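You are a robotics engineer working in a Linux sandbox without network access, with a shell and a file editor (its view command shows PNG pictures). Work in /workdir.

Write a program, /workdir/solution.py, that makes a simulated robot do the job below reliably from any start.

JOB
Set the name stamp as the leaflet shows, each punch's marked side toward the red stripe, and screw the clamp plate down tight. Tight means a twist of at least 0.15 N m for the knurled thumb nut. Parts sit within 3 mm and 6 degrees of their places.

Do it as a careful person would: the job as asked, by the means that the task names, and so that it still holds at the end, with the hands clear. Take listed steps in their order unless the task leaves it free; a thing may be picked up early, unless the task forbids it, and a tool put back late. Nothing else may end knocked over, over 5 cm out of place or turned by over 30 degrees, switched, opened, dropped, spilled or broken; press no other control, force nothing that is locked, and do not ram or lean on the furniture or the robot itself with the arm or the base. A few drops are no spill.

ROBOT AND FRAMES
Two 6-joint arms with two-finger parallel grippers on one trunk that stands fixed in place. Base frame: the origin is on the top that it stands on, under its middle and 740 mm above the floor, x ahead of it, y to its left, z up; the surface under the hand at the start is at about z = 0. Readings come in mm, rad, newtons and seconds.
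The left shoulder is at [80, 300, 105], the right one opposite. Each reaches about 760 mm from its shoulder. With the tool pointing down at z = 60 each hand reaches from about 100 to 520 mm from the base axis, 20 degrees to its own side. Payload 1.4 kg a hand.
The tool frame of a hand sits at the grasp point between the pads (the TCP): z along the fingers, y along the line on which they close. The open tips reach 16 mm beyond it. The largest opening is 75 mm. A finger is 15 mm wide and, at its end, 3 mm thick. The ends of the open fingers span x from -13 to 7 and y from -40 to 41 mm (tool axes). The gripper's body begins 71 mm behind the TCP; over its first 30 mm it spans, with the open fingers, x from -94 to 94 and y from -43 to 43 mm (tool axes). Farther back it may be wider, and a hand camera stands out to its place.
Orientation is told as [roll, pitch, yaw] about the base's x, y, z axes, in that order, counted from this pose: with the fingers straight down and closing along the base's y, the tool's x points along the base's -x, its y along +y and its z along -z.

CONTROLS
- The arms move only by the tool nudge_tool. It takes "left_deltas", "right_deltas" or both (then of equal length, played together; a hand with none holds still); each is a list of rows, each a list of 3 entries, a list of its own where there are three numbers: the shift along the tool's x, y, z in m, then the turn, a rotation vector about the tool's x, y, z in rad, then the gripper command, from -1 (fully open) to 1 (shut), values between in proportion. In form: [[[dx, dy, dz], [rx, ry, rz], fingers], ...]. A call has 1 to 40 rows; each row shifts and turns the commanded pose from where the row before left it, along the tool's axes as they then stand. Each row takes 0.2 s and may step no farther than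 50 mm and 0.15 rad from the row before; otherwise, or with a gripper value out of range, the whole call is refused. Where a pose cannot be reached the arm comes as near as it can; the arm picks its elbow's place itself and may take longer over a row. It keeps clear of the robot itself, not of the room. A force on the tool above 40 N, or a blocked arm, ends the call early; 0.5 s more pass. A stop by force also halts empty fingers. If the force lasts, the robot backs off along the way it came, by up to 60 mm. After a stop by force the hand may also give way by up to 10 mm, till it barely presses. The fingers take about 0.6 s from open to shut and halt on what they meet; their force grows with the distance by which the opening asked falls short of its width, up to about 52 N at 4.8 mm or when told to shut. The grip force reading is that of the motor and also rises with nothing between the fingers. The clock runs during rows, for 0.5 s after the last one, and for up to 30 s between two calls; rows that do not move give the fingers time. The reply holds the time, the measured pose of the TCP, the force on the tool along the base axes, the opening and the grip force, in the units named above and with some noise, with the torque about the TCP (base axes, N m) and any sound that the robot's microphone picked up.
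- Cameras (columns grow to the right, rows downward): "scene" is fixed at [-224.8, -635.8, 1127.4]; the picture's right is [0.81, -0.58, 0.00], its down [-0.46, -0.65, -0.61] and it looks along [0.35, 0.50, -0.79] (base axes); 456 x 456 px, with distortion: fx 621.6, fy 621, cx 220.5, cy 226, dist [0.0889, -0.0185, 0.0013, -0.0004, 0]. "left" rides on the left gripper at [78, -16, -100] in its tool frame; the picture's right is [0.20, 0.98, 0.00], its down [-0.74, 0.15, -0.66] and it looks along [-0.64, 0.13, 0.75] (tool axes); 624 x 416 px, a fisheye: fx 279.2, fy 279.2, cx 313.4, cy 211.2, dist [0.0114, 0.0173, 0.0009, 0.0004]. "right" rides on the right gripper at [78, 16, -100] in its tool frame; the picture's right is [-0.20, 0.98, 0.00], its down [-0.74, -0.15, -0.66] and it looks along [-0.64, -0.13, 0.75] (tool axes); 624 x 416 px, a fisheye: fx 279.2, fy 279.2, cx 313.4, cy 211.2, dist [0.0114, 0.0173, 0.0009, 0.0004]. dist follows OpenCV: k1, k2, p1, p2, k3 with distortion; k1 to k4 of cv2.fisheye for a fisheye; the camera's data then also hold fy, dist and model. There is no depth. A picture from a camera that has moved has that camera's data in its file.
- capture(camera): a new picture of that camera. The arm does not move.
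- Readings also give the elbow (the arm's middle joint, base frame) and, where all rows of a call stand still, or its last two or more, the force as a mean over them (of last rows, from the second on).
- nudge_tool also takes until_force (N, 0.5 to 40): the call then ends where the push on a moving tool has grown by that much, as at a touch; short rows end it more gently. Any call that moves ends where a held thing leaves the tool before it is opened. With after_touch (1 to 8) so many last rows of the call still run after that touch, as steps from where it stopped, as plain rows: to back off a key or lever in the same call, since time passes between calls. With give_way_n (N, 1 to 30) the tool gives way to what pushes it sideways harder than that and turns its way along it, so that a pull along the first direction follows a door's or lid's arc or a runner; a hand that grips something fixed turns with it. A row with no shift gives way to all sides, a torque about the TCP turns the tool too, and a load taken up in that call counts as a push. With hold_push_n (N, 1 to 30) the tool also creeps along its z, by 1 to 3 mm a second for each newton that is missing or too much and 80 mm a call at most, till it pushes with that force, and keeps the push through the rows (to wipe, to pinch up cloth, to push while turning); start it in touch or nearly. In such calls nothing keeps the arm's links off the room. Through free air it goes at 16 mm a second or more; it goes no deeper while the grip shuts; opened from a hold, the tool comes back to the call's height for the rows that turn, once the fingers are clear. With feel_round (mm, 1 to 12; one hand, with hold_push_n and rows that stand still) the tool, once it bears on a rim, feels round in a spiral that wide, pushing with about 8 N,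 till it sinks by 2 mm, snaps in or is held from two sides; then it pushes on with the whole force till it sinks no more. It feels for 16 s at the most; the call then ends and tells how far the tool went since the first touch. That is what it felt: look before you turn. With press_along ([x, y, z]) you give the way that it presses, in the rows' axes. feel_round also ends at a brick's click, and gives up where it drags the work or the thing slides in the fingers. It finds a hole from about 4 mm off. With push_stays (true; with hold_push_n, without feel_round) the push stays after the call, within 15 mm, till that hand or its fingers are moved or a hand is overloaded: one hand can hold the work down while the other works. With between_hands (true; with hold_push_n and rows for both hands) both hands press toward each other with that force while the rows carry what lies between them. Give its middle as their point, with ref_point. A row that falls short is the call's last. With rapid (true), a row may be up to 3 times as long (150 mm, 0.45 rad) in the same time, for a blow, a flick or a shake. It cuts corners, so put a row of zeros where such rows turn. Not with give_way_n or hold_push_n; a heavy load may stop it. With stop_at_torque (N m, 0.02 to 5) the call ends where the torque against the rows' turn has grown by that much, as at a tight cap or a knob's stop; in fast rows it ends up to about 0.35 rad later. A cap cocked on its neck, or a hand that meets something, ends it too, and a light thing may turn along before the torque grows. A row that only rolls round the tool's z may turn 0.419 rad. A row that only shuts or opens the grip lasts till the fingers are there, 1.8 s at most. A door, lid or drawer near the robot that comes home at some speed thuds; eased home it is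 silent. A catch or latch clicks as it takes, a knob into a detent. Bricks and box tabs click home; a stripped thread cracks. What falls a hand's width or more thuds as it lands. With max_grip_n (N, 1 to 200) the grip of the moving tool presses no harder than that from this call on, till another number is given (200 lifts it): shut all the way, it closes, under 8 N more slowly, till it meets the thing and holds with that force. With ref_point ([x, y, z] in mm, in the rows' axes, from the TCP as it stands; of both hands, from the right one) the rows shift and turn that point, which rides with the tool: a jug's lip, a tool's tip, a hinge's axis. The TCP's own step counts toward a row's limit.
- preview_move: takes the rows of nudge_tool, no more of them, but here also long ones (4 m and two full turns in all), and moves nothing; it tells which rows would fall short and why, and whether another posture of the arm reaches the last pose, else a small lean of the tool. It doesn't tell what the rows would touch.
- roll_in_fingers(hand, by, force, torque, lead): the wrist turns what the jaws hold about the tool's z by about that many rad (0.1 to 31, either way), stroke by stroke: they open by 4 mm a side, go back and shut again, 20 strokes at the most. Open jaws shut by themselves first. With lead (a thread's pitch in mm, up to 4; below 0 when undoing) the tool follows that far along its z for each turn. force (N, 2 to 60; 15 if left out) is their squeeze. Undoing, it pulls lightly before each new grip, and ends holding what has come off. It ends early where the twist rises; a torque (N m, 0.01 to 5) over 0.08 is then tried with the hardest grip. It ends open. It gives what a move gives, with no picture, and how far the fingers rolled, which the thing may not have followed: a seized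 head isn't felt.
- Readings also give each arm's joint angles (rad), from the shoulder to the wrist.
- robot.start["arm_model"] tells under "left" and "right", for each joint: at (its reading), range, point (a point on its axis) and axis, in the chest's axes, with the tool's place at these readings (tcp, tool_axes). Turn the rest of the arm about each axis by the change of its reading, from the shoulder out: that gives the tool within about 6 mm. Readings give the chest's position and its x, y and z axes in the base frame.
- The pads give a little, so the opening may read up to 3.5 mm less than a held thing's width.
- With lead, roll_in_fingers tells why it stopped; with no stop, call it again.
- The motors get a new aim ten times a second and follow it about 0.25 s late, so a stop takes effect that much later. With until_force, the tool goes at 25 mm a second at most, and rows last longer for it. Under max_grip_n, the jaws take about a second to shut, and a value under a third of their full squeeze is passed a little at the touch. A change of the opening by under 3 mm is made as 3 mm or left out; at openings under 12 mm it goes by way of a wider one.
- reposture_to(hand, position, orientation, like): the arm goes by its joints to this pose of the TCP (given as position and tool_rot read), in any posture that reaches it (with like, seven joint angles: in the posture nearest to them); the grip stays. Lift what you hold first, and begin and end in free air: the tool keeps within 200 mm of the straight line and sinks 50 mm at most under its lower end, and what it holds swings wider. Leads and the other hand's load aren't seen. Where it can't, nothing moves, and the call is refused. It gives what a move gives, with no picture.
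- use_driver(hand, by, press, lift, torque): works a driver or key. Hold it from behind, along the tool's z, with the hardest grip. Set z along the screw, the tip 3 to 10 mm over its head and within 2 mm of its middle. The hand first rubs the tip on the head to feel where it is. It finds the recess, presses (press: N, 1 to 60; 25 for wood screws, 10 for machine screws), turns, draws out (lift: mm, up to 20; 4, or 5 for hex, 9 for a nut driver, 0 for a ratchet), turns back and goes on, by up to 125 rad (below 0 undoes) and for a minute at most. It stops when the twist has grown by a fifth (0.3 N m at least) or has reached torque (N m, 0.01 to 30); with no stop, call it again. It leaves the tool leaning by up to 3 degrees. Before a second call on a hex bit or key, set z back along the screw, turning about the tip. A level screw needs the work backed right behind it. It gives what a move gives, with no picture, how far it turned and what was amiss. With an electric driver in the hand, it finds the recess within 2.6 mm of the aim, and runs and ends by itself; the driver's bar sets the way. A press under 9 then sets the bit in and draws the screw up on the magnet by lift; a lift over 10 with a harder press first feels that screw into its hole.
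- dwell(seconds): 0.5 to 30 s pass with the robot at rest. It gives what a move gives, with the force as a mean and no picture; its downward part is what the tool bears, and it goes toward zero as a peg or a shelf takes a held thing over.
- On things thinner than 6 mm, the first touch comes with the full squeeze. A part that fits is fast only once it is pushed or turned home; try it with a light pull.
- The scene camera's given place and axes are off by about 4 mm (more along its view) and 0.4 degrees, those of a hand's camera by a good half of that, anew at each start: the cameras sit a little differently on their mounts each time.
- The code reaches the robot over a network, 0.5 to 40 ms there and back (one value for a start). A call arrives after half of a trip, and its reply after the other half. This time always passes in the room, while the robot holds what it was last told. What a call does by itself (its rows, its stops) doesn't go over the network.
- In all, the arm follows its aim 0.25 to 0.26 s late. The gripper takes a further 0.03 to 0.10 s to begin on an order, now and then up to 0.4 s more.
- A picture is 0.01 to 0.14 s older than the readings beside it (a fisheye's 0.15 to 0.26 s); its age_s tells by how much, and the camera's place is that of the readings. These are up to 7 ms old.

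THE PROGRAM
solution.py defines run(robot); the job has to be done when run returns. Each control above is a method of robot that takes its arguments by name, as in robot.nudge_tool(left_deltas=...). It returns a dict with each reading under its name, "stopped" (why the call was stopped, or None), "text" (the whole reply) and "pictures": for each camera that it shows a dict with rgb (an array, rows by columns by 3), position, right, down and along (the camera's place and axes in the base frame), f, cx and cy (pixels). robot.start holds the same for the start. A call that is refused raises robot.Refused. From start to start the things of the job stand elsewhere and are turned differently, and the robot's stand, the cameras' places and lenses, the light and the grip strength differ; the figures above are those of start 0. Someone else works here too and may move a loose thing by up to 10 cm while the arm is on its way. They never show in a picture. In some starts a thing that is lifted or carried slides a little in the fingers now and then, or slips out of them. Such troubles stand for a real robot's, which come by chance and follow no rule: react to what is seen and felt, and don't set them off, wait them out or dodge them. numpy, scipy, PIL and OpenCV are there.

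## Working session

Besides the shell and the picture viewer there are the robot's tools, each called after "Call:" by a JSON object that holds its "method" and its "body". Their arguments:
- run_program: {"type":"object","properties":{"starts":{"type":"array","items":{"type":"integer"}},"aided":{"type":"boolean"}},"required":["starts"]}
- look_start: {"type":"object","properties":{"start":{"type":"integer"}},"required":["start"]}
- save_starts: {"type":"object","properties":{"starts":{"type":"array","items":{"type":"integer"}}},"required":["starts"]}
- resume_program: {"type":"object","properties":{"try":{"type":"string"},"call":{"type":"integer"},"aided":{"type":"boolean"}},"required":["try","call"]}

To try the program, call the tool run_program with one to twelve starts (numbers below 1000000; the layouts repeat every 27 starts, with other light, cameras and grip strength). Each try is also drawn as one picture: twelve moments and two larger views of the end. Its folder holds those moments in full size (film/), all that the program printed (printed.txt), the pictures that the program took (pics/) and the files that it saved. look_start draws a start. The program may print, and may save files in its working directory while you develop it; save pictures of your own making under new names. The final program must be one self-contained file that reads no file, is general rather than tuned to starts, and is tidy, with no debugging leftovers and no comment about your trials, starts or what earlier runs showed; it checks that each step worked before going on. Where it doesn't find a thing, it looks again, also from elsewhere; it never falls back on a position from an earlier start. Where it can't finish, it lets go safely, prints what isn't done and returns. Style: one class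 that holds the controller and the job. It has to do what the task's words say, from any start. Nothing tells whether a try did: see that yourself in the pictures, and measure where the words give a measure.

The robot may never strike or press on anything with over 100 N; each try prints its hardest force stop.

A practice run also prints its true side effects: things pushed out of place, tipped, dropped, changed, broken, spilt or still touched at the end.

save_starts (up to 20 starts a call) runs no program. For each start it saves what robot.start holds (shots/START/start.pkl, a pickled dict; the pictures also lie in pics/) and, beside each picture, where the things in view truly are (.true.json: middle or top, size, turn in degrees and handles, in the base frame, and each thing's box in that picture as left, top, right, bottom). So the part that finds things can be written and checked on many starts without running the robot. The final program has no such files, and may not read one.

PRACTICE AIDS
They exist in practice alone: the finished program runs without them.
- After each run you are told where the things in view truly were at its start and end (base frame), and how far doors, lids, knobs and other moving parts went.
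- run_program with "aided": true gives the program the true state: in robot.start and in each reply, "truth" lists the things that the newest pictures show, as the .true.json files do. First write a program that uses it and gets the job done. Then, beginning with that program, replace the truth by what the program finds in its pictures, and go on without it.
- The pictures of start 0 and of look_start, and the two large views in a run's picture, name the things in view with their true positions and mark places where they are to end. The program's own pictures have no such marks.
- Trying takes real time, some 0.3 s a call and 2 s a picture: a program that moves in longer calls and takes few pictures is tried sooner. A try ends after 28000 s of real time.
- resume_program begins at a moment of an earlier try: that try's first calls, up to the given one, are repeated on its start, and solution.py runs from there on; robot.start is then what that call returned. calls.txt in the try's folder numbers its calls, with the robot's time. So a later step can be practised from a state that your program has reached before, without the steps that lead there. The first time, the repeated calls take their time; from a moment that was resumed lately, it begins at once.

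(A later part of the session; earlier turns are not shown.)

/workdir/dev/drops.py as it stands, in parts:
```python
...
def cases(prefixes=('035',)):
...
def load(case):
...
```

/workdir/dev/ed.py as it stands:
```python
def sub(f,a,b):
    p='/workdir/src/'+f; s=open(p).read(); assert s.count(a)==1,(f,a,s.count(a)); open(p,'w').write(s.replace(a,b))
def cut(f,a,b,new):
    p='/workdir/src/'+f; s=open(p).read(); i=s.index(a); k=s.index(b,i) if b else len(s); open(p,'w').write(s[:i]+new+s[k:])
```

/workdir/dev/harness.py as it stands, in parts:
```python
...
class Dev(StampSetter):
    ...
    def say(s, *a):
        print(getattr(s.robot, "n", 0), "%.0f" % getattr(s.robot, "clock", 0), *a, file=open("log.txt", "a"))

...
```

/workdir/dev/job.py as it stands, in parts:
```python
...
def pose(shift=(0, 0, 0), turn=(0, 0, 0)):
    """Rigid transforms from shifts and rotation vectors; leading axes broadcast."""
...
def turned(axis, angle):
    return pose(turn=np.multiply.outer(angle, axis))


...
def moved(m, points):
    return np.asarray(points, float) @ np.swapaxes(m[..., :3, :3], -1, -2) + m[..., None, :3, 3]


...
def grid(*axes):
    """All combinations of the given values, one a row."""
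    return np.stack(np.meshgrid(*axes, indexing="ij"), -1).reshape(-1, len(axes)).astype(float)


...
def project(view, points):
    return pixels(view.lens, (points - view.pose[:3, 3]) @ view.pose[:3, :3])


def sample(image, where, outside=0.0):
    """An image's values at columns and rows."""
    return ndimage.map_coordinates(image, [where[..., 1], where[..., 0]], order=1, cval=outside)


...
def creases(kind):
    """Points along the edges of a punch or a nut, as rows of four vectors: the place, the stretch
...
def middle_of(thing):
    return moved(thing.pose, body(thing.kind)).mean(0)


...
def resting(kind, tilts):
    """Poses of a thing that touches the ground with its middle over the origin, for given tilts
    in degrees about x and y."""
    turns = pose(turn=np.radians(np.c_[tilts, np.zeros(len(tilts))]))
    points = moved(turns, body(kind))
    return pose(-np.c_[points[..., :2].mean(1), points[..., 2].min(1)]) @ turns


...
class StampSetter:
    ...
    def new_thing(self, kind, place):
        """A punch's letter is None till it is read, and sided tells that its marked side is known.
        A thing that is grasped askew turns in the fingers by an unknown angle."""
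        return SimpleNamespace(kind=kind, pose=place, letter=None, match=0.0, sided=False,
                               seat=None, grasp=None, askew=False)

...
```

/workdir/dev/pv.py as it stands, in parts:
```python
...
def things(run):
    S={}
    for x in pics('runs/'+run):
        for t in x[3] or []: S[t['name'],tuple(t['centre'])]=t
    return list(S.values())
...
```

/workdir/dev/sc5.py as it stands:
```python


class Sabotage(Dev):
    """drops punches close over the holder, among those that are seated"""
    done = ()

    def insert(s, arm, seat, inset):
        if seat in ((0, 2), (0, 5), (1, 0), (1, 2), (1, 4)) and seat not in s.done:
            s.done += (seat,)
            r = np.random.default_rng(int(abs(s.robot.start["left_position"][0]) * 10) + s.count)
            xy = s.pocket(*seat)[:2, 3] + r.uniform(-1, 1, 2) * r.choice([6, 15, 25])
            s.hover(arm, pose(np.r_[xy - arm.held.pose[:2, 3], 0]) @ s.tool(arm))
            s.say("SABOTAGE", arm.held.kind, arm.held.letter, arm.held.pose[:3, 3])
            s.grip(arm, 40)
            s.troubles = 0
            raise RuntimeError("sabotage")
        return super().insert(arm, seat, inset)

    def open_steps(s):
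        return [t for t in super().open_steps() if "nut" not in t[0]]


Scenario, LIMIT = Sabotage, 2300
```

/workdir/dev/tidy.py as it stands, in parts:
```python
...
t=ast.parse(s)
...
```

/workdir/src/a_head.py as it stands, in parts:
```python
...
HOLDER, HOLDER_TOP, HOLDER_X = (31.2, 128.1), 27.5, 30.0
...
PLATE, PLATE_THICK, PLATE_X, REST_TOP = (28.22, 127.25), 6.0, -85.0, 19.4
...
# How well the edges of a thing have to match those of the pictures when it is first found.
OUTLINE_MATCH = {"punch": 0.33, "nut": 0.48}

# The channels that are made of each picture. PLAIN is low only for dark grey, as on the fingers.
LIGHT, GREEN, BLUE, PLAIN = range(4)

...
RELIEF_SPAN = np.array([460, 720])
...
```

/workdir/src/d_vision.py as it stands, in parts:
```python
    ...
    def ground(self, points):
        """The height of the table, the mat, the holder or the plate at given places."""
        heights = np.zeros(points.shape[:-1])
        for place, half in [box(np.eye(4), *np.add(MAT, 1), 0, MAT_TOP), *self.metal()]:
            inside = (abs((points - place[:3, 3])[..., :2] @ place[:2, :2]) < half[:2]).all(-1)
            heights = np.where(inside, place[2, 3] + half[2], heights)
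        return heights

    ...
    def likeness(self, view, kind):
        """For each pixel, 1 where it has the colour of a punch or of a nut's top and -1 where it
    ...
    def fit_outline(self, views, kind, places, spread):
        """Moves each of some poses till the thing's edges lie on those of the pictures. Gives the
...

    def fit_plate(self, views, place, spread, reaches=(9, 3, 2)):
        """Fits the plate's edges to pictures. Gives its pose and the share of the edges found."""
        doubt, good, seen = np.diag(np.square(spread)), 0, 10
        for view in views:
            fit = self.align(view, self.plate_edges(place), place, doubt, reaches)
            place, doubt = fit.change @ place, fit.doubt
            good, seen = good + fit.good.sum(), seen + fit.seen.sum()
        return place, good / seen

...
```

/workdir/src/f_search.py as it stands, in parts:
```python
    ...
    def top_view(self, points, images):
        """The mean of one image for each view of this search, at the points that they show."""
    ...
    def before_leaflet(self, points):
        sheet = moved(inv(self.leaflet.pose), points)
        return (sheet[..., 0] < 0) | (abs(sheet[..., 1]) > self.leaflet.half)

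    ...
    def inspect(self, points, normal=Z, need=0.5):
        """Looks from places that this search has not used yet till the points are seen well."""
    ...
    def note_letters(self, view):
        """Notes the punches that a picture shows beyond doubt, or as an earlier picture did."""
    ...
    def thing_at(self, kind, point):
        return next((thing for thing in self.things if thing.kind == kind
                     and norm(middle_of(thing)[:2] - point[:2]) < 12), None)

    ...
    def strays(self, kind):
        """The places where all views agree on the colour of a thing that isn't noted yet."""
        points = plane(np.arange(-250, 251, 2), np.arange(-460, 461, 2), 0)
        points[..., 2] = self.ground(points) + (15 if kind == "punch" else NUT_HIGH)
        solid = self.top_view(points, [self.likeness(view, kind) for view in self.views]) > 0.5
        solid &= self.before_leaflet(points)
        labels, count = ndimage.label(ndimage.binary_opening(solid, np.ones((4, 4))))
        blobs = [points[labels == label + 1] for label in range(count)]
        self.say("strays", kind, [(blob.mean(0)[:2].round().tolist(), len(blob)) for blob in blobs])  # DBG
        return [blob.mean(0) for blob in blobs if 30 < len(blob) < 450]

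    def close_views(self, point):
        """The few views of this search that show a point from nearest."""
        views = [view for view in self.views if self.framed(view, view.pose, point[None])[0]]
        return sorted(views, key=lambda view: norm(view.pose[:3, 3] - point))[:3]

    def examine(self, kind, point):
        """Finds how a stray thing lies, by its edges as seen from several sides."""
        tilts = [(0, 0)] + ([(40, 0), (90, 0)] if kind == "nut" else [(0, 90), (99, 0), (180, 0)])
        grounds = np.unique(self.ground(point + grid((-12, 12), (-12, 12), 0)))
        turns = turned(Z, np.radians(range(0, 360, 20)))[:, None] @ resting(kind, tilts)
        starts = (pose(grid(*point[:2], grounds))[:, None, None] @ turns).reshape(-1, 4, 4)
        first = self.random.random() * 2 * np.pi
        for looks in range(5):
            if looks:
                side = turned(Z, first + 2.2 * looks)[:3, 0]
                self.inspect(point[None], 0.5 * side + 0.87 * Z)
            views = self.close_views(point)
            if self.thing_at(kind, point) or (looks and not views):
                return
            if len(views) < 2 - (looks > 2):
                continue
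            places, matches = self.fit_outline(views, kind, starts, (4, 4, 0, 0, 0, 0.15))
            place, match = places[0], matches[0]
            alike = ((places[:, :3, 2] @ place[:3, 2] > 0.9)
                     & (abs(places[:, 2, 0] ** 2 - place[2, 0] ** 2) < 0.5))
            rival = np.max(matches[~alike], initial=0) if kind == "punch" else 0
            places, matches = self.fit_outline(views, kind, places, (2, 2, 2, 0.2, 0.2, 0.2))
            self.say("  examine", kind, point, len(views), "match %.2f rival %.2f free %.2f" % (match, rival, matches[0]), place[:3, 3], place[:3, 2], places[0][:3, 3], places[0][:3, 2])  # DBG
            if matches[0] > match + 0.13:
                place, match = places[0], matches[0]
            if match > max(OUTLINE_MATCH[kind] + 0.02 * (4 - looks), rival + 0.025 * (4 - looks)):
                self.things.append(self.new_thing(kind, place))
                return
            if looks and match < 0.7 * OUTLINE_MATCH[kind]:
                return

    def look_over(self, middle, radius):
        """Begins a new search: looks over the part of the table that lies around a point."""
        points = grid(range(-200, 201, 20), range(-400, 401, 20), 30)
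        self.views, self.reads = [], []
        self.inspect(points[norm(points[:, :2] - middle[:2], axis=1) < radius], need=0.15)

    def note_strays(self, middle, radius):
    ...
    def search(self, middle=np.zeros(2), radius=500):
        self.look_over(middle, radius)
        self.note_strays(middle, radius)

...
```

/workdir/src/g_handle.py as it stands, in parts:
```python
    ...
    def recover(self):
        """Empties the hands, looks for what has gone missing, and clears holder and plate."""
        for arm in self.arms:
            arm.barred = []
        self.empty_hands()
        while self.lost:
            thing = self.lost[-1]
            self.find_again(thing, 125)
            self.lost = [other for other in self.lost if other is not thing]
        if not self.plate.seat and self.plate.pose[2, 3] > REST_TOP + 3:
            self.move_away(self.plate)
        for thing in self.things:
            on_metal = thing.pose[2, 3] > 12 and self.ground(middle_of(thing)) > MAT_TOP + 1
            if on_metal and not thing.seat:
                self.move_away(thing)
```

```bash
cd /workdir && python3 - <<'EOF'
import sys; sys.path.insert(0,'dev')
from ed import *
sub('a_head.py','''OUTLINE_MATCH = {"punch": 0.33, "nut": 0.48}
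''','''OUTLINE_MATCH = {"punch": 0.33, "nut": 0.48}
# How far the pictures have to agree on a thing's colour, and on how many cells of 2 mm at least.
COLOUR_MATCH = {"punch": (0.3, 12), "nut": (0.5, 30)}
''')
sub('f_search.py','''        solid = self.top_view(points, [self.likeness(view, kind) for view in self.views]) > 0.5
        solid &= self.before_leaflet(points)
        labels, count = ndimage.label(ndimage.binary_opening(solid, np.ones((4, 4))))
''','''        agreed, least = COLOUR_MATCH[kind]
        solid = self.top_view(points, [self.likeness(view, kind) for view in self.views]) > agreed
        solid &= self.before_leaflet(points)
        labels, count = ndimage.label(ndimage.binary_opening(solid, np.ones((3, 3))))
''')
sub('f_search.py','if 30 < len(blob) < 450]','if least < len(blob) < 450]')
cut('f_search.py','    def examine(self, kind, point):','    def look_over(','''    def examine(self, kind, point):
        """Finds how a stray thing lies, by its edges as seen from several sides."""
        first = self.random.random() * 2 * np.pi
        for looks in range(5):
            if looks:
                side = turned(Z, first + 2.2 * looks)[:3, 0]
                self.inspect(point[None], 0.5 * side + 0.87 * Z)
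            views = self.close_views(point)
            if self.thing_at(kind, point) or (looks and not views):
                return
            if len(views) < 2 - (looks > 2):
                continue
            place, match, rival = self.fit_resting(views, kind, point)
            if kind == "punch" and self.ground(point + grid((-20, 0, 20), (-20, 20), 0)).max() > 12:
                place, match, rival = self.fit_leaning(views, point, place)
                if looks < 2:
                    continue
            if match > max(OUTLINE_MATCH[kind] + 0.02 * (4 - looks), rival + 0.025 * (4 - looks)):
                self.things.append(self.new_thing(kind, place))
                return
            if looks and match < 0.7 * OUTLINE_MATCH[kind]:
                return

''')
sub('d_vision.py','''    def fit_plate(self, views''','''    def fit_resting(self, views, kind, point):
        """The pose of a thing that rests on the ground near a point, how well its edges match, and
        how well those of a punch match that rests on another face."""
        tilts = [(0, 0)] + ([(40, 0), (90, 0)] if kind == "nut" else [(0, 90), (99, 0), (180, 0)])
        grounds = np.unique(self.ground(point + grid((-12, 12), (-12, 12), 0)))
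        turns = turned(Z, np.radians(range(0, 360, 20)))[:, None] @ resting(kind, tilts)
        starts = (pose(grid(*point[:2], grounds))[:, None, None] @ turns).reshape(-1, 4, 4)
        places, matches = self.fit_outline(views, kind, starts, (4, 4, 0, 0, 0, 0.15))
        place, match = places[0], matches[0]
        alike = ((places[:, :3, 2] @ place[:3, 2] > 0.9)
                 & (abs(places[:, 2, 0] ** 2 - place[2, 0] ** 2) < 0.5))
        rival = np.max(matches[~alike], initial=0) if kind == "punch" else 0
        places, matches = self.fit_outline(views, kind, places, FREELY)
        self.say("  examine", kind, point, len(views), "match %.2f rival %.2f free %.2f" % (match, rival, matches[0]), place[:3, 3], place[:3, 2], places[0][:3, 3], places[0][:3, 2])  # DBG
        return (places[0], matches[0], rival) if matches[0] > match + 0.13 else (place, match, rival)

    def fit_leaning(self, views, point, flat):
        """The pose of a punch that may lean on the metal instead of lying flat, and its match.
        Pockets and neighbours have edges too, so the punch also has to fill its patch of colour
        and to stay out of other things."""
        images, relief = [self.likeness(view, "punch") for view in views], self.relief()[..., 0]
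        edges = creases("punch")[::2, 0]

        def filled(places):
            core = moved(places, 0.75 * edges + 0.25 * edges.mean(0))
            like = np.array([sample(image, project(view, core)) for view, image in zip(views, images)])
            like[:, core[..., 2] < sample(relief.T, core[..., :2] + RELIEF_SPAN) - 4] = -1
            return like.mean((0, 2)) / np.maximum(abs(like).mean((0, 2)), 0.6)

        starts = pose(self.random.normal(point, 5, (20000, 3)),
                      Rotation.random(20000, self.random).as_rotvec()) @ pose(-edges.mean(0))
        fits = [self.fit_outline(views, "punch", batch, FREELY)
                for batch in np.split(starts[np.argsort(-filled(starts))[:96]], 6)]
        fits.append(self.fit_outline(views, "punch", flat[None], 0))
        places, matches = (np.concatenate(part) for part in zip(*fits))
        matches[-1] += 0.05
        fills = filled(places)
        best = np.argmax(matches + fills / 2)
        self.say("  leaning", len(views), best == len(places) - 1, "%.2f %.2f" % (matches[best], fills[best]), moved(places[best], [15.5 * Z]), places[best][:3, 2])  # DBG
        return places[best], matches[best] + min(fills[best] - 0.25, 0.2) / 2, 0

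    def fit_plate(self, views''')
sub('a_head.py','''# The channels that''','''# The steps by which the pose of a thing is varied where it may lie in any way.
FREELY = (2, 2, 2, 0.2, 0.2, 0.2)

# The channels that''')
sub('g_handle.py','''        if not self.plate.seat and self.plate.pose[2, 3] > REST_TOP + 3:''','''        if self.surveyed and self.troubles % 3 == 2 and not self.plate.seat:
            self.search(self.holder[:3, 3], HOLDER[1])
        if not self.plate.seat and self.plate.pose[2, 3] > REST_TOP + 3:''')
EOF
sed -i 's/^OUTLINE_MATCH = \(.*\)$/OUTLINE_MATCH = \1/' src/a_head.py; sed -n 55,66p src/a_head.py
sh build.sh dev dev/sc5.py
cat > dev/t_h.py <<'EOF'
import sys; sys.path.insert(0,'dev')
from drops import *
from multiprocessing import Pool
def one(c):
    j,lost,new=load(c)
    log=[]; j.say=lambda *a: log.append(' '.join(map(str,a))); j.inspect=lambda *a,**k: None
    n0=len(j.things)
    for v in j.views: j.note_letters(v)
    j.note_strays(lost.pose[:3,3],125)
    got=[(t.letter or t.kind,(middle_of(t)-new[0][0]).round().astype(int).tolist(),round(np.degrees(np.arccos(t.pose[2,2])))) for t in j.things[n0:]]
    return '%s %d tilt %s z %.0f got %s  %s'%(c[0][:3]+c[0][-4:],c[2],new[0][1]['tilt'],new[0][0][2],got,[l[10:28] for l in log if 'leaning' in l][-1:])
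if __name__=='__main__':
    with Pool(2) as p:
        for r in p.imap(one,cases(sys.argv[1:])): print(r,flush=True)
EOF
OMP_NUM_THREADS=1 timeout 570 python3 dev/t_h.py 035 031 027 026 025 022 021
```

```text
           (2, -4.3), (-1.8, -4.3), (-3.9, -3.1)]],
    "V": [[(-4, 4.2), (0, -4.1), (4, 4.2)]],
}
SYMMETRIC = "HIS"
# How well the edges of a thing have to match those of the pictures when it is first found.
OUTLINE_MATCH = {"punch": 0.33, "nut": 0.48}
# How far the pictures have to agree on a thing's colour, and on how many cells of 2 mm at least.
COLOUR_MATCH = {"punch": (0.3, 12), "nut": (0.5, 30)}

# The steps by which the pose of a thing is varied where it may lie in any way.
FREELY = (2, 2, 2, 0.2, 0.2, 0.2)

021art1 130 tilt 69 z 33 got [('punch', [-2, 1, -1], 73)]  ['3 False 0.39 0.90 ']
021rt23 124 tilt 0 z 43 got [('V', [0, -1, -2], 0)]  []
021rt23 190 tilt 0 z 43 got [('R', [0, 0, -2], 0)]  []
021rt23 284 tilt 100 z 17 got [('punch', [2, 1, 1], 99)]  []
021rt23 410 tilt 90 z 35 got [('punch', [2, 0, 0], 90)]  ['2 True 0.55 1.00 [']
021art5 152 tilt 0 z 43 got [('V', [6, 2, -14], 0), ('V', [-11, 0, -21], 0)]  []
021art5 213 tilt 0 z 43 got [('R', [0, 0, -2], 0)]  []
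021art5 291 tilt 0 z 43 got [('A', [0, 0, -2], 0)]  []
021art5 381 tilt 68 z 33 got [('punch', [-2, 0, -1], 70)]  ['3 False 0.42 0.94 ']
021art5 508 tilt 0 z 43 got [('H', [0, 0, -2], 0)]  []
022rt63 210 tilt 100 z 17 got [('punch', [2, 2, 1], 99)]  []
022rt63 371 tilt 90 z 17 got [('punch', [2, -1, 0], 90)]  []
022rt63 698 tilt 100 z 17 got [('punch', [-2, -2, 1], 99)]  ['3 True 0.55 0.85 [']
025rt27 250 tilt 0 z 25 got [('A', [0, 1, -3], 0)]  []
025rt27 451 tilt 90 z 8 got [('punch', [1, 2, 0], 90)]  []
026rt68 129 tilt 100 z 17 got [('punch', [0, 2, 1], 99)]  []
026rt73 392 tilt 0 z 25 got [('H', [-1, 0, -3], 0)]  []
027rt89 88 tilt 100 z 17 got [('punch', [1, -3, 1], 99)]  []
031t114 183 tilt 0 z 25 got [('D', [0, 0, -3], 0)]  []
031t114 502 tilt 30 z 42 got [('punch', [1, 1, 0], 26)]  []
031t122 259 tilt 100 z 17 got [('punch', [2, -2, 1], 99)]  []
031t122 375 tilt 100 z 17 got [('punch', [1, -1, 1], 99)]  []
035t135 218 tilt 100 z 17 got [('punch', [-1, -2, 1], 99)]  ['3 True 0.53 0.79 [']
035t135 303 tilt 0 z 43 got [('B', [0, 0, -2], 0)]  []
035t135 409 tilt 137 z 25 got [('punch', [0, 0, 4], 126)]  ['3 False 0.37 0.75 ']
035t136 68 tilt 90 z 17 got [('punch', [3, 0, 0], 90)]  ['3 True 0.58 0.91 [']
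035t136 219 tilt 0 z 43 got [('V', [0, -1, -2], 0)]  []
035t136 312 tilt 90 z 35 got [('punch', [1, -3, 0], 90)]  ['3 True 0.52 0.95 [']
035t136 524 tilt 100 z 17 got [('punch', [-2, 1, 1], 99), ('punch', [118, 122, 1], 99)]  ['2 True 0.50 0.37 [']
035t136 809 tilt 90 z 17 got [('punch', [1, 1, 0], 90)]  []
035t136 881 tilt 100 z 17 got [('punch', [3, 0, 1], 99)]  []
035t140 122 tilt 0 z 43 got [('punch', [-2, -2, -1], 10)]  ['1 False 0.56 0.96 ']
035t140 246 tilt 90 z 34 got [('punch', [0, -4, 2], 99)]  ['2 True 0.51 1.00 [']
035t142 161 tilt 100 z 17 got [('punch', [0, -3, 1], 99)]  []
035t142 299 tilt 100 z 17 got [('punch', [-2, -1, 1], 99)]  []
035t142 389 tilt 0 z 43 got [('B', [1, 0, -2], 0)]  []
035t142 463 tilt 0 z 43 got [('A', [0, 0, -2], 0)]  []
035t142 594 tilt 90 z 17 got [('punch', [-2, 0, 0], 90)]  ['3 True 0.57 0.80 [']
035t147 189 tilt 100 z 17 got [('punch', [-2, 0, 1], 99)]  []
035t147 304 tilt 0 z 43 got [('B', [0, 0, -2], 0)]  []
035t147 391 tilt 23 z 39 got [('punch', [1, -1, 7], 96)]  ['2 False 0.31 0.70 ']
035t151 143 tilt 22 z 42 got [('punch', [0, 1, -4], 20)]  ['3 False 0.33 0.88 ']
035t151 278 tilt 0 z 43 got [('S', [0, 0, -2], 0)]  []
035t151 401 tilt 90 z 35 got [('punch', [1, -1, -2], 90)]  ['3 False 0.37 0.85 ']
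035t156 121 tilt 0 z 43 got [('V', [0, 0, -2], 0)]  []
035t156 227 tilt 90 z 17 got [('punch', [0, 3, 0], 90)]  ['2 True 0.53 0.95 [']
035t156 321 tilt 90 z 35 got [('punch', [1, 3, 0], 90)]  ['3 True 0.60 1.00 [']
035t156 434 tilt 26 z 39 got [('punch', [1, -3, 9], 88)]  ['1 False 0.43 0.82 ']
035t158 108 tilt 90 z 17 got [('punch', [-2, -1, 0], 90), ('punch', [29, 35, 0], 90)]  ['2 True 0.60 1.00 [']
035t158 311 tilt 0 z 43 got [('S', [0, 0, -2], 0)]  []
035t158 448 tilt 0 z 43 got [('B', [0, 0, -2], 0)]  []
035t158 579 tilt 72 z 33 got [('punch', [1, -3, 2], 74)]  ['3 False 0.38 1.00 ']
035t159 142 tilt 100 z 17 got [('punch', [-2, 0, 1], 99)]  []
035t159 329 tilt 0 z 43 got [('S', [0, 0, -2], 0)]  []
035t159 511 tilt 100 z 17 got [('punch', [3, -1, 1], 99)]  []
035t159 671 tilt 59 z 50 got [('punch', [1, 0, -1], 114)]  ['2 False 0.33 0.41 ']
```

Call:
{"method": "run_program", "body": {"starts": [135,140,147,151,156,158,159,161], "aided": true}}

```text
start 135: the program ran to its end; ended at 1258 s after 704 calls; force stops 0; side effects: none; picture: runs/036_start135/film.png
truly, at the start (base frame, mm): letter punch middle [223.0, -336.0, 25.0], turned -54.0 degrees; letter punch middle [398.0, 201.0, 25.0], turned -53.0 degrees; letter punch middle [160.0, 103.0, 16.0], turned -21.0 degrees; letter punch middle [318.0, 99.0, 25.0], turned 90.0 degrees; letter punch middle [342.0, 156.0, 25.0], turned 174.0 degrees; letter punch middle [493.0, -276.0, 25.0], turned 100.0 degrees; letter punch middle [437.0, 258.0, 25.0], turned -17.0 degrees; letter punch middle [444.0, 96.0, 25.0], turned 41.0 degrees; letter punch middle [236.0, 225.0, 25.0], turned 177.0 degrees; letter punch middle [477.0, -12.0, 25.0], turned -133.0 degrees; letter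 punch middle [165.0, -53.0, 16.0], turned -60.0 degrees; letter punch middle [442.0, 15.0, 25.0], turned -61.0 degrees; clamp plate middle [260.0, 0.0, 22.0], turned -90.0 degrees; knurled thumb nut middle [488.0, 32.0, 14.0], turned 168.0 degrees; knurled thumb nut middle [467.0, -143.0, 14.0], turned 55.0 degrees; spare punch middle [326.0, -276.0, 25.0], turned -85.0 degrees
truly, at the end (base frame, mm): letter punch middle [390.0, -66.0, 31.0], turned -90.0 degrees; letter punch middle [390.0, -47.0, 31.0], turned -90.0 degrees; letter punch middle [389.0, -28.0, 31.0], turned -90.0 degrees; letter punch middle [360.0, -19.0, 31.0], turned -89.0 degrees; letter punch middle [359.0, 0.0, 31.0], turned -90.0 degrees; letter punch middle [360.0, 19.0, 31.0], turned -90.0 degrees; letter punch middle [389.0, 48.0, 31.0], turned -90.0 degrees; letter punch middle [389.0, 67.0, 31.0], turned -90.0 degrees; letter punch middle [360.0, -38.0, 31.0], turned -90.0 degrees; letter punch middle [390.0, -9.0, 31.0], turned -90.0 degrees; letter punch middle [390.0, 9.0, 31.0], turned -90.0 degrees; letter punch middle [389.0, 29.0, 31.0], turned -90.0 degrees; letter punch middle [360.0, 38.0, 31.0], turned -90.0 degrees; clamp plate middle [375.0, 0.0, 30.0], turned -90.0 degrees; knurled thumb nut middle [488.0, 32.0, 14.0], turned 168.0 degrees; knurled thumb nut middle [467.0, -143.0, 14.0], turned 56.0 degrees
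Trouble with punch 3 of line 1: a pose is out of reach.
Trouble with punch 6 of line 1: sabotage.
Trouble with punch 1 of line 2: sabotage.
Trouble with punch 1 of line 2: the punch is no longer where it was seen.
Trouble with punch 3 of line 2: a pose is out of reach.
Trouble with punch 4 of line 2: stopped in row 9 (left hand): the held thing left the tool; the commanded pose is now the measured one.
Trouble with punch 5 of line 2: sabotage.

start 140: the program ran to its end; ended at 1661 s after 866 calls; force stops 0; side effects: none; picture: runs/036_start140/film.png
truly, at the start (base frame, mm): letter punch middle [273.0, -303.0, 25.0], turned 136.0 degrees; letter punch middle [497.0, 277.0, 25.0], turned -146.0 degrees; letter punch middle [188.0, 40.0, 25.0], turned 15.0 degrees; letter punch middle [432.0, 57.0, 25.0], turned -131.0 degrees; letter punch middle [194.0, -96.0, 25.0], turned 67.0 degrees; letter punch middle [470.0, 42.0, 25.0], turned -44.0 degrees; letter punch middle [419.0, -206.0, 25.0], turned -115.0 degrees; letter punch middle [373.0, 334.0, 25.0], turned 35.0 degrees; letter punch middle [504.0, -157.0, 25.0], turned -28.0 degrees; letter punch middle [237.0, 359.0, 25.0], turned -112.0 degrees; letter punch middle [400.0, 250.0, 25.0], turned -129.0 degrees; letter punch middle [255.0, -179.0, 25.0], turned -39.0 degrees; letter punch middle [478.0, -83.0, 25.0], turned -27.0 degrees; clamp plate middle [260.0, 50.0, 22.0], turned -90.0 degrees; knurled thumb nut middle [479.0, 87.0, 14.0], turned -168.0 degrees; knurled thumb nut middle [465.0, -39.0, 14.0], turned -2.0 degrees
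truly, at the end (base frame, mm): letter punch middle [390.0, -16.0, 31.0], turned -90.0 degrees; letter punch middle [390.0, 3.0, 31.0], turned -90.0 degrees; letter punch middle [390.0, 22.0, 31.0], turned -90.0 degrees; letter punch middle [390.0, 41.0, 31.0], turned -90.0 degrees; letter punch middle [360.0, 50.0, 31.0], turned -90.0 degrees; letter punch middle [390.0, 79.0, 31.0], turned -90.0 degrees; letter punch middle [390.0, 98.0, 31.0], turned -90.0 degrees; letter punch middle [390.0, 60.0, 31.0], turned -90.0 degrees; letter punch middle [360.0, 12.0, 31.0], turned -90.0 degrees; letter punch middle [360.0, 31.0, 31.0], turned -90.0 degrees; letter punch middle [390.0, 117.0, 31.0], turned -90.0 degrees; letter punch middle [360.0, 69.0, 31.0], turned -91.0 degrees; letter punch middle [360.0, 88.0, 31.0], turned -90.0 degrees; clamp plate middle [374.0, 51.0, 30.0], turned -90.0 degrees; knurled thumb nut middle [479.0, 87.0, 14.0], turned -168.0 degrees; knurled thumb nut middle [465.0, -39.0, 14.0], turned -2.0 degrees
Trouble with punch 3 of line 1: sabotage.
Trouble with punch 6 of line 1: sabotage.
Trouble with punch 1 of line 2: sabotage.
Trouble with punch 1 of line 2: the punch is no longer where it was seen.
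Trouble with punch 1 of line 2: the punch is no longer where it was seen.
Trouble with punch 1 of line 2: the punch is no longer where it was seen.
Trouble with punch 1 of line 2: the punch is no longer where it was seen.
Trouble with punch 3 of line 2: sabotage.
Trouble with punch 5 of line 2: sabotage.

start 147: the program ran to its end; ended at 1218 s after 658 calls; force stops 0; side effects: none; picture: runs/036_start147/film.png
truly, at the start (base frame, mm): letter punch middle [143.0, -161.0, 25.0], turned -23.0 degrees; letter punch middle [261.0, 16.0, 25.0], turned -29.0 degrees; letter punch middle [115.0, 24.0, 16.0], turned -31.0 degrees; letter punch middle [390.0, 270.0, 25.0], turned 34.0 degrees; letter punch middle [152.0, -198.0, 25.0], turned -75.0 degrees; letter punch middle [385.0, -5.0, 25.0], turned 28.0 degrees; letter punch middle [350.0, -292.0, 25.0], turned 14.0 degrees; letter punch middle [443.0, 285.0, 25.0], turned 137.0 degrees; letter punch middle [314.0, -164.0, 25.0], turned 7.0 degrees; letter punch middle [149.0, 92.0, 25.0], turned -126.0 degrees; letter punch middle [435.0, 158.0, 25.0], turned 90.0 degrees; letter punch middle [232.0, -285.0, 25.0], turned 32.0 degrees; letter punch middle [398.0, 70.0, 25.0], turned -30.0 degrees; clamp plate middle [210.0, 50.0, 22.0], turned -90.0 degrees; knurled thumb nut middle [402.0, 219.0, 14.0], turned -79.0 degrees; knurled thumb nut middle [426.0, -23.0, 14.0], turned 173.0 degrees
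truly, at the end (base frame, mm): letter punch middle [340.0, -16.0, 31.0], turned -90.0 degrees; letter punch middle [340.0, 3.0, 31.0], turned -90.0 degrees; letter punch middle [340.0, 22.0, 31.0], turned -89.0 degrees; letter punch middle [310.0, 32.0, 31.0], turned -90.0 degrees; letter punch middle [340.0, 117.0, 31.0], turned -90.0 degrees; letter punch middle [340.0, 79.0, 31.0], turned -90.0 degrees; letter punch middle [340.0, 98.0, 31.0], turned -89.0 degrees; letter punch middle [310.0, 50.0, 31.0], turned -90.0 degrees; letter punch middle [310.0, 13.0, 31.0], turned -90.0 degrees; letter punch middle [340.0, 41.0, 31.0], turned -90.0 degrees; letter punch middle [340.0, 60.0, 31.0], turned -90.0 degrees; letter punch middle [310.0, 89.0, 31.0], turned -90.0 degrees; letter punch middle [310.0, 69.0, 31.0], turned -89.0 degrees; clamp plate middle [324.0, 51.0, 30.0], turned -90.0 degrees; knurled thumb nut middle [402.0, 219.0, 14.0], turned -79.0 degrees; knurled thumb nut middle [426.0, -23.0, 14.0], turned 174.0 degrees
Trouble with punch 3 of line 1: a pose is out of reach.
Trouble with punch 6 of line 1: sabotage.
Trouble with punch 1 of line 2: sabotage.
Trouble with punch 3 of line 2: sabotage.
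Trouble with punch 5 of line 2: sabotage.

start 151: the program ran to its end; ended at 1272 s after 690 calls; force stops 0; side effects: none; picture: runs/036_start151/film.png
truly, at the start (base frame, mm): letter punch middle [233.0, -216.0, 25.0], turned -122.0 degrees; letter punch middle [315.0, 195.0, 25.0], turned -152.0 degrees; letter punch middle [170.0, 299.0, 16.0], turned 118.0 degrees; letter punch middle [460.0, 190.0, 25.0], turned 32.0 degrees; letter punch middle [173.0, 99.0, 16.0], turned -89.0 degrees; letter punch middle [464.0, 86.0, 25.0], turned -1.0 degrees; letter punch middle [467.0, -282.0, 25.0], turned 167.0 degrees; letter punch middle [378.0, 293.0, 25.0], turned 145.0 degrees; letter punch middle [449.0, -32.0, 25.0], turned -14.0 degrees; letter punch middle [211.0, 337.0, 25.0], turned 96.0 degrees; letter punch middle [466.0, 121.0, 25.0], turned 114.0 degrees; letter punch middle [167.0, 61.0, 16.0], turned -4.0 degrees; letter punch middle [498.0, 20.0, 25.0], turned 71.0 degrees; clamp plate middle [260.0, 50.0, 22.0], turned -90.0 degrees; knurled thumb nut middle [421.0, 239.0, 14.0], turned 7.0 degrees; knurled thumb nut middle [489.0, -150.0, 14.0], turned -3.0 degrees
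truly, at the end (base frame, mm): letter punch middle [390.0, -16.0, 31.0], turned -89.0 degrees; letter punch middle [390.0, 3.0, 31.0], turned -90.0 degrees; letter punch middle [390.0, 22.0, 31.0], turned -90.0 degrees; letter punch middle [390.0, 41.0, 31.0], turned -90.0 degrees; letter punch middle [390.0, 60.0, 31.0], turned -90.0 degrees; letter punch middle [360.0, 69.0, 31.0], turned -89.0 degrees; letter punch middle [390.0, 98.0, 31.0], turned -89.0 degrees; letter punch middle [390.0, 117.0, 31.0], turned -89.0 degrees; letter punch middle [360.0, 12.0, 31.0], turned -89.0 degrees; letter punch middle [360.0, 31.0, 31.0], turned -89.0 degrees; letter punch middle [360.0, 50.0, 31.0], turned -90.0 degrees; letter punch middle [390.0, 79.0, 31.0], turned -89.0 degrees; letter punch middle [360.0, 88.0, 31.0], turned -89.0 degrees; clamp plate middle [375.0, 51.0, 30.0], turned -90.0 degrees; knurled thumb nut middle [421.0, 239.0, 14.0], turned 7.0 degrees; knurled thumb nut middle [489.0, -150.0, 14.0], turned -3.0 degrees
Trouble with punch 3 of line 1: sabotage.
Trouble with punch 6 of line 1: sabotage.
Trouble with punch 1 of line 2: sabotage.
Trouble with punch 3 of line 2: sabotage.
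Trouble with punch 5 of line 2: a pose is out of reach.

start 156: the program ran to its end; ended at 1309 s after 738 calls; force stops 0; side effects: none; picture: runs/036_start156/film.png
truly, at the start (base frame, mm): letter punch middle [233.0, -359.0, 25.0], turned -111.0 degrees; letter punch middle [491.0, 9.0, 25.0], turned -67.0 degrees; letter punch middle [220.0, 296.0, 25.0], turned -122.0 degrees; letter punch middle [407.0, 108.0, 25.0], turned -68.0 degrees; letter punch middle [207.0, -13.0, 25.0], turned 88.0 degrees; letter punch middle [462.0, 54.0, 25.0], turned 178.0 degrees; letter punch middle [439.0, -338.0, 25.0], turned 162.0 degrees; letter punch middle [419.0, 249.0, 25.0], turned -87.0 degrees; letter punch middle [312.0, -172.0, 25.0], turned 112.0 degrees; letter punch middle [270.0, 315.0, 25.0], turned -70.0 degrees; letter punch middle [504.0, 85.0, 25.0], turned -52.0 degrees; letter punch middle [204.0, -261.0, 25.0], turned -34.0 degrees; letter punch middle [440.0, -124.0, 25.0], turned -23.0 degrees; clamp plate middle [260.0, -50.0, 22.0], turned -90.0 degrees; knurled thumb nut middle [467.0, -52.0, 14.0], turned -76.0 degrees; knurled thumb nut middle [476.0, -207.0, 14.0], turned -160.0 degrees
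truly, at the end (base frame, mm): letter punch middle [390.0, -116.0, 31.0], turned -90.0 degrees; letter punch middle [390.0, -97.0, 31.0], turned -90.0 degrees; letter punch middle [390.0, -79.0, 31.0], turned -90.0 degrees; letter punch middle [390.0, -60.0, 31.0], turned -90.0 degrees; letter punch middle [360.0, -50.0, 31.0], turned -89.0 degrees; letter punch middle [360.0, -31.0, 31.0], turned -90.0 degrees; letter punch middle [390.0, -3.0, 31.0], turned -90.0 degrees; letter punch middle [390.0, 17.0, 31.0], turned -91.0 degrees; letter punch middle [360.0, -87.0, 31.0], turned -90.0 degrees; letter punch middle [360.0, -69.0, 31.0], turned -90.0 degrees; letter punch middle [390.0, -40.0, 31.0], turned -90.0 degrees; letter punch middle [360.0, -11.0, 31.0], turned -90.0 degrees; letter punch middle [390.0, -22.0, 31.0], turned -90.0 degrees; clamp plate middle [374.0, -50.0, 30.0], turned -90.0 degrees; knurled thumb nut middle [467.0, -52.0, 14.0], turned -76.0 degrees; knurled thumb nut middle [476.0, -207.0, 14.0], turned -160.0 degrees
Trouble with punch 3 of line 1: sabotage.
Trouble with punch 6 of line 1: sabotage.
Trouble with punch 1 of line 2: sabotage.
Trouble with punch 3 of line 2: sabotage.
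Trouble with punch 3 of line 2: the punch is no longer where it was seen.
Trouble with punch 5 of line 2: sabotage.

start 158: the program ran to its end; ended at 1932 s after 1045 calls; force stops 0; side effects: none; picture: runs/036_start158/film.png
truly, at the start (base frame, mm): letter punch middle [224.0, -215.0, 25.0], turned 169.0 degrees; letter punch middle [365.0, 162.0, 25.0], turned -126.0 degrees; letter punch middle [162.0, -51.0, 16.0], turned -67.0 degrees; letter punch middle [501.0, 39.0, 25.0], turned -59.0 degrees; letter punch middle [205.0, -373.0, 25.0], turned 57.0 degrees; letter punch middle [438.0, -98.0, 25.0], turned -3.0 degrees; letter punch middle [436.0, -308.0, 25.0], turned 47.0 degrees; letter punch middle [408.0, 204.0, 25.0], turned -127.0 degrees; letter punch middle [502.0, -278.0, 25.0], turned 38.0 degrees; letter punch middle [264.0, 262.0, 25.0], turned 87.0 degrees; letter punch middle [314.0, -37.0, 25.0], turned 74.0 degrees; letter punch middle [285.0, -358.0, 25.0], turned -40.0 degrees; letter punch middle [427.0, -183.0, 25.0], turned 179.0 degrees; clamp plate middle [260.0, -50.0, 22.0], turned -90.0 degrees; knurled thumb nut middle [466.0, 178.0, 14.0], turned 41.0 degrees; knurled thumb nut middle [477.0, -160.0, 14.0], turned -153.0 degrees
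truly, at the end (base frame, mm): letter punch middle [389.0, -116.0, 31.0], turned -90.0 degrees; letter punch middle [389.0, -97.0, 31.0], turned -90.0 degrees; letter punch middle [389.0, -78.0, 31.0], turned -90.0 degrees; letter punch middle [389.0, -59.0, 31.0], turned -90.0 degrees; letter punch middle [389.0, -40.0, 31.0], turned -90.0 degrees; letter punch middle [389.0, -21.0, 31.0], turned -90.0 degrees; letter punch middle [390.0, -2.0, 31.0], turned -90.0 degrees; letter punch middle [390.0, 17.0, 31.0], turned -90.0 degrees; letter punch middle [359.0, -88.0, 31.0], turned -90.0 degrees; letter punch middle [359.0, -69.0, 31.0], turned -90.0 degrees; letter punch middle [359.0, -49.0, 31.0], turned -90.0 degrees; letter punch middle [360.0, -12.0, 31.0], turned -90.0 degrees; letter punch middle [360.0, -31.0, 31.0], turned -90.0 degrees; clamp plate middle [374.0, -51.0, 30.0], turned -90.0 degrees; knurled thumb nut middle [466.0, 178.0, 14.0], turned 41.0 degrees; knurled thumb nut middle [477.0, -160.0, 14.0], turned -153.0 degrees
Trouble with punch 3 of line 1: sabotage.
Trouble with punch 6 of line 1: sabotage.
Trouble with punch 1 of line 2: sabotage.
Trouble with punch 3 of line 2: sabotage.
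Trouble with punch 3 of line 2: no punch A was found.
Trouble with punch 3 of line 2: no punch A was found.
Trouble with punch 3 of line 2: no punch A was found.
Trouble with punch 3 of line 2: no punch A was found.
Trouble with punch 3 of line 2: the punch was missed by the fingers.
Trouble with punch 5 of line 2: sabotage.

start 159: the program ran to its end; ended at 1434 s after 790 calls; force stops 0; side effects: none; picture: runs/036_start159/film.png
truly, at the start (base frame, mm): letter punch middle [188.0, -350.0, 25.0], turned -82.0 degrees; letter punch middle [437.0, 72.0, 25.0], turned 104.0 degrees; letter punch middle [225.0, 271.0, 25.0], turned -82.0 degrees; letter punch middle [483.0, 175.0, 25.0], turned 67.0 degrees; letter punch middle [189.0, -61.0, 25.0], turned -147.0 degrees; letter punch middle [434.0, -72.0, 25.0], turned -109.0 degrees; letter punch middle [418.0, -338.0, 25.0], turned 140.0 degrees; letter punch middle [354.0, 241.0, 25.0], turned 72.0 degrees; letter punch middle [445.0, -151.0, 25.0], turned -28.0 degrees; letter punch middle [169.0, 65.0, 16.0], turned -29.0 degrees; letter punch middle [315.0, -48.0, 25.0], turned -33.0 degrees; letter punch middle [170.0, -208.0, 16.0], turned 30.0 degrees; letter punch middle [315.0, -81.0, 25.0], turned -100.0 degrees; clamp plate middle [260.0, -50.0, 22.0], turned -90.0 degrees; knurled thumb nut middle [325.0, 132.0, 14.0], turned 88.0 degrees; knurled thumb nut middle [400.0, -220.0, 14.0], turned 49.0 degrees
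truly, at the end (base frame, mm): letter punch middle [390.0, -116.0, 31.0], turned -90.0 degrees; letter punch middle [390.0, -97.0, 31.0], turned -91.0 degrees; letter punch middle [390.0, -78.0, 31.0], turned -90.0 degrees; letter punch middle [360.0, -69.0, 31.0], turned -89.0 degrees; letter punch middle [390.0, -40.0, 31.0], turned -91.0 degrees; letter punch middle [360.0, -30.0, 31.0], turned -90.0 degrees; letter punch middle [390.0, -2.0, 31.0], turned -90.0 degrees; letter punch middle [360.0, -49.0, 31.0], turned -91.0 degrees; letter punch middle [360.0, -88.0, 31.0], turned -90.0 degrees; letter punch middle [390.0, -59.0, 31.0], turned -90.0 degrees; letter punch middle [390.0, 17.0, 31.0], turned -90.0 degrees; letter punch middle [360.0, -11.0, 31.0], turned -90.0 degrees; letter punch middle [390.0, -21.0, 31.0], turned -90.0 degrees; clamp plate middle [375.0, -51.0, 30.0], turned -90.0 degrees; knurled thumb nut middle [325.0, 132.0, 14.0], turned 88.0 degrees; knurled thumb nut middle [400.0, -220.0, 14.0], turned 49.0 degrees
Trouble with punch 3 of line 1: sabotage.
Trouble with punch 4 of line 1: stopped in row 8 (right hand): the held thing left the tool; the commanded pose is now the measured one.
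Trouble with punch 6 of line 1: sabotage.
Trouble with punch 1 of line 2: sabotage.
Trouble with punch 3 of line 2: a pose is out of reach.
Trouble with punch 4 of line 2: stopped in row 6 (right hand): the held thing left the tool; the commanded pose is now the measured one.
Trouble with punch 5 of line 2: sabotage.

start 161: the program ran to its end; ended at 1476 s after 807 calls; force stops 0; side effects: none; picture: runs/036_start161/film.png
truly, at the start (base frame, mm): letter punch middle [114.0, -48.0, 16.0], turned 17.0 degrees; letter punch middle [433.0, 212.0, 25.0], turned -23.0 degrees; letter punch middle [202.0, 367.0, 25.0], turned -134.0 degrees; letter punch middle [294.0, 232.0, 25.0], turned 179.0 degrees; letter punch middle [210.0, -280.0, 25.0], turned -49.0 degrees; letter punch middle [323.0, 208.0, 25.0], turned 11.0 degrees; letter punch middle [296.0, -343.0, 25.0], turned -106.0 degrees; letter punch middle [359.0, 238.0, 25.0], turned 117.0 degrees; letter punch middle [372.0, -188.0, 25.0], turned 98.0 degrees; letter punch middle [408.0, 131.0, 25.0], turned -45.0 degrees; letter punch middle [203.0, -401.0, 8.0], turned -14.0 degrees; letter punch middle [446.0, -210.0, 25.0], turned -51.0 degrees; clamp plate middle [210.0, 0.0, 22.0], turned -90.0 degrees; knurled thumb nut middle [395.0, 200.0, 14.0], turned 90.0 degrees; knurled thumb nut middle [406.0, 21.0, 14.0], turned 81.0 degrees; spare punch middle [276.0, -276.0, 25.0], turned -85.0 degrees
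truly, at the end (base frame, mm): letter punch middle [340.0, -66.0, 31.0], turned -90.0 degrees; letter punch middle [340.0, -47.0, 31.0], turned -90.0 degrees; letter punch middle [340.0, -28.0, 31.0], turned -91.0 degrees; letter punch middle [340.0, -9.0, 31.0], turned -90.0 degrees; letter punch middle [310.0, 0.0, 31.0], turned -90.0 degrees; letter punch middle [310.0, 19.0, 31.0], turned -90.0 degrees; letter punch middle [340.0, 48.0, 31.0], turned -90.0 degrees; letter punch middle [340.0, 67.0, 31.0], turned -90.0 degrees; letter punch middle [310.0, -38.0, 31.0], turned -90.0 degrees; letter punch middle [310.0, -19.0, 31.0], turned -90.0 degrees; letter punch middle [340.0, 10.0, 31.0], turned -90.0 degrees; letter punch middle [310.0, 38.0, 31.0], turned -90.0 degrees; letter punch middle [340.0, 29.0, 31.0], turned -90.0 degrees; clamp plate middle [324.0, 1.0, 30.0], turned -90.0 degrees; knurled thumb nut middle [395.0, 200.0, 14.0], turned 90.0 degrees; knurled thumb nut middle [406.0, 21.0, 14.0], turned 81.0 degrees
Trouble with punch 3 of line 1: sabotage.
Trouble with punch 6 of line 1: sabotage.
Trouble with punch 1 of line 2: a pose is out of reach.
Trouble with punch 3 of line 2: sabotage.
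Trouble with punch 5 of line 2: sabotage.
```

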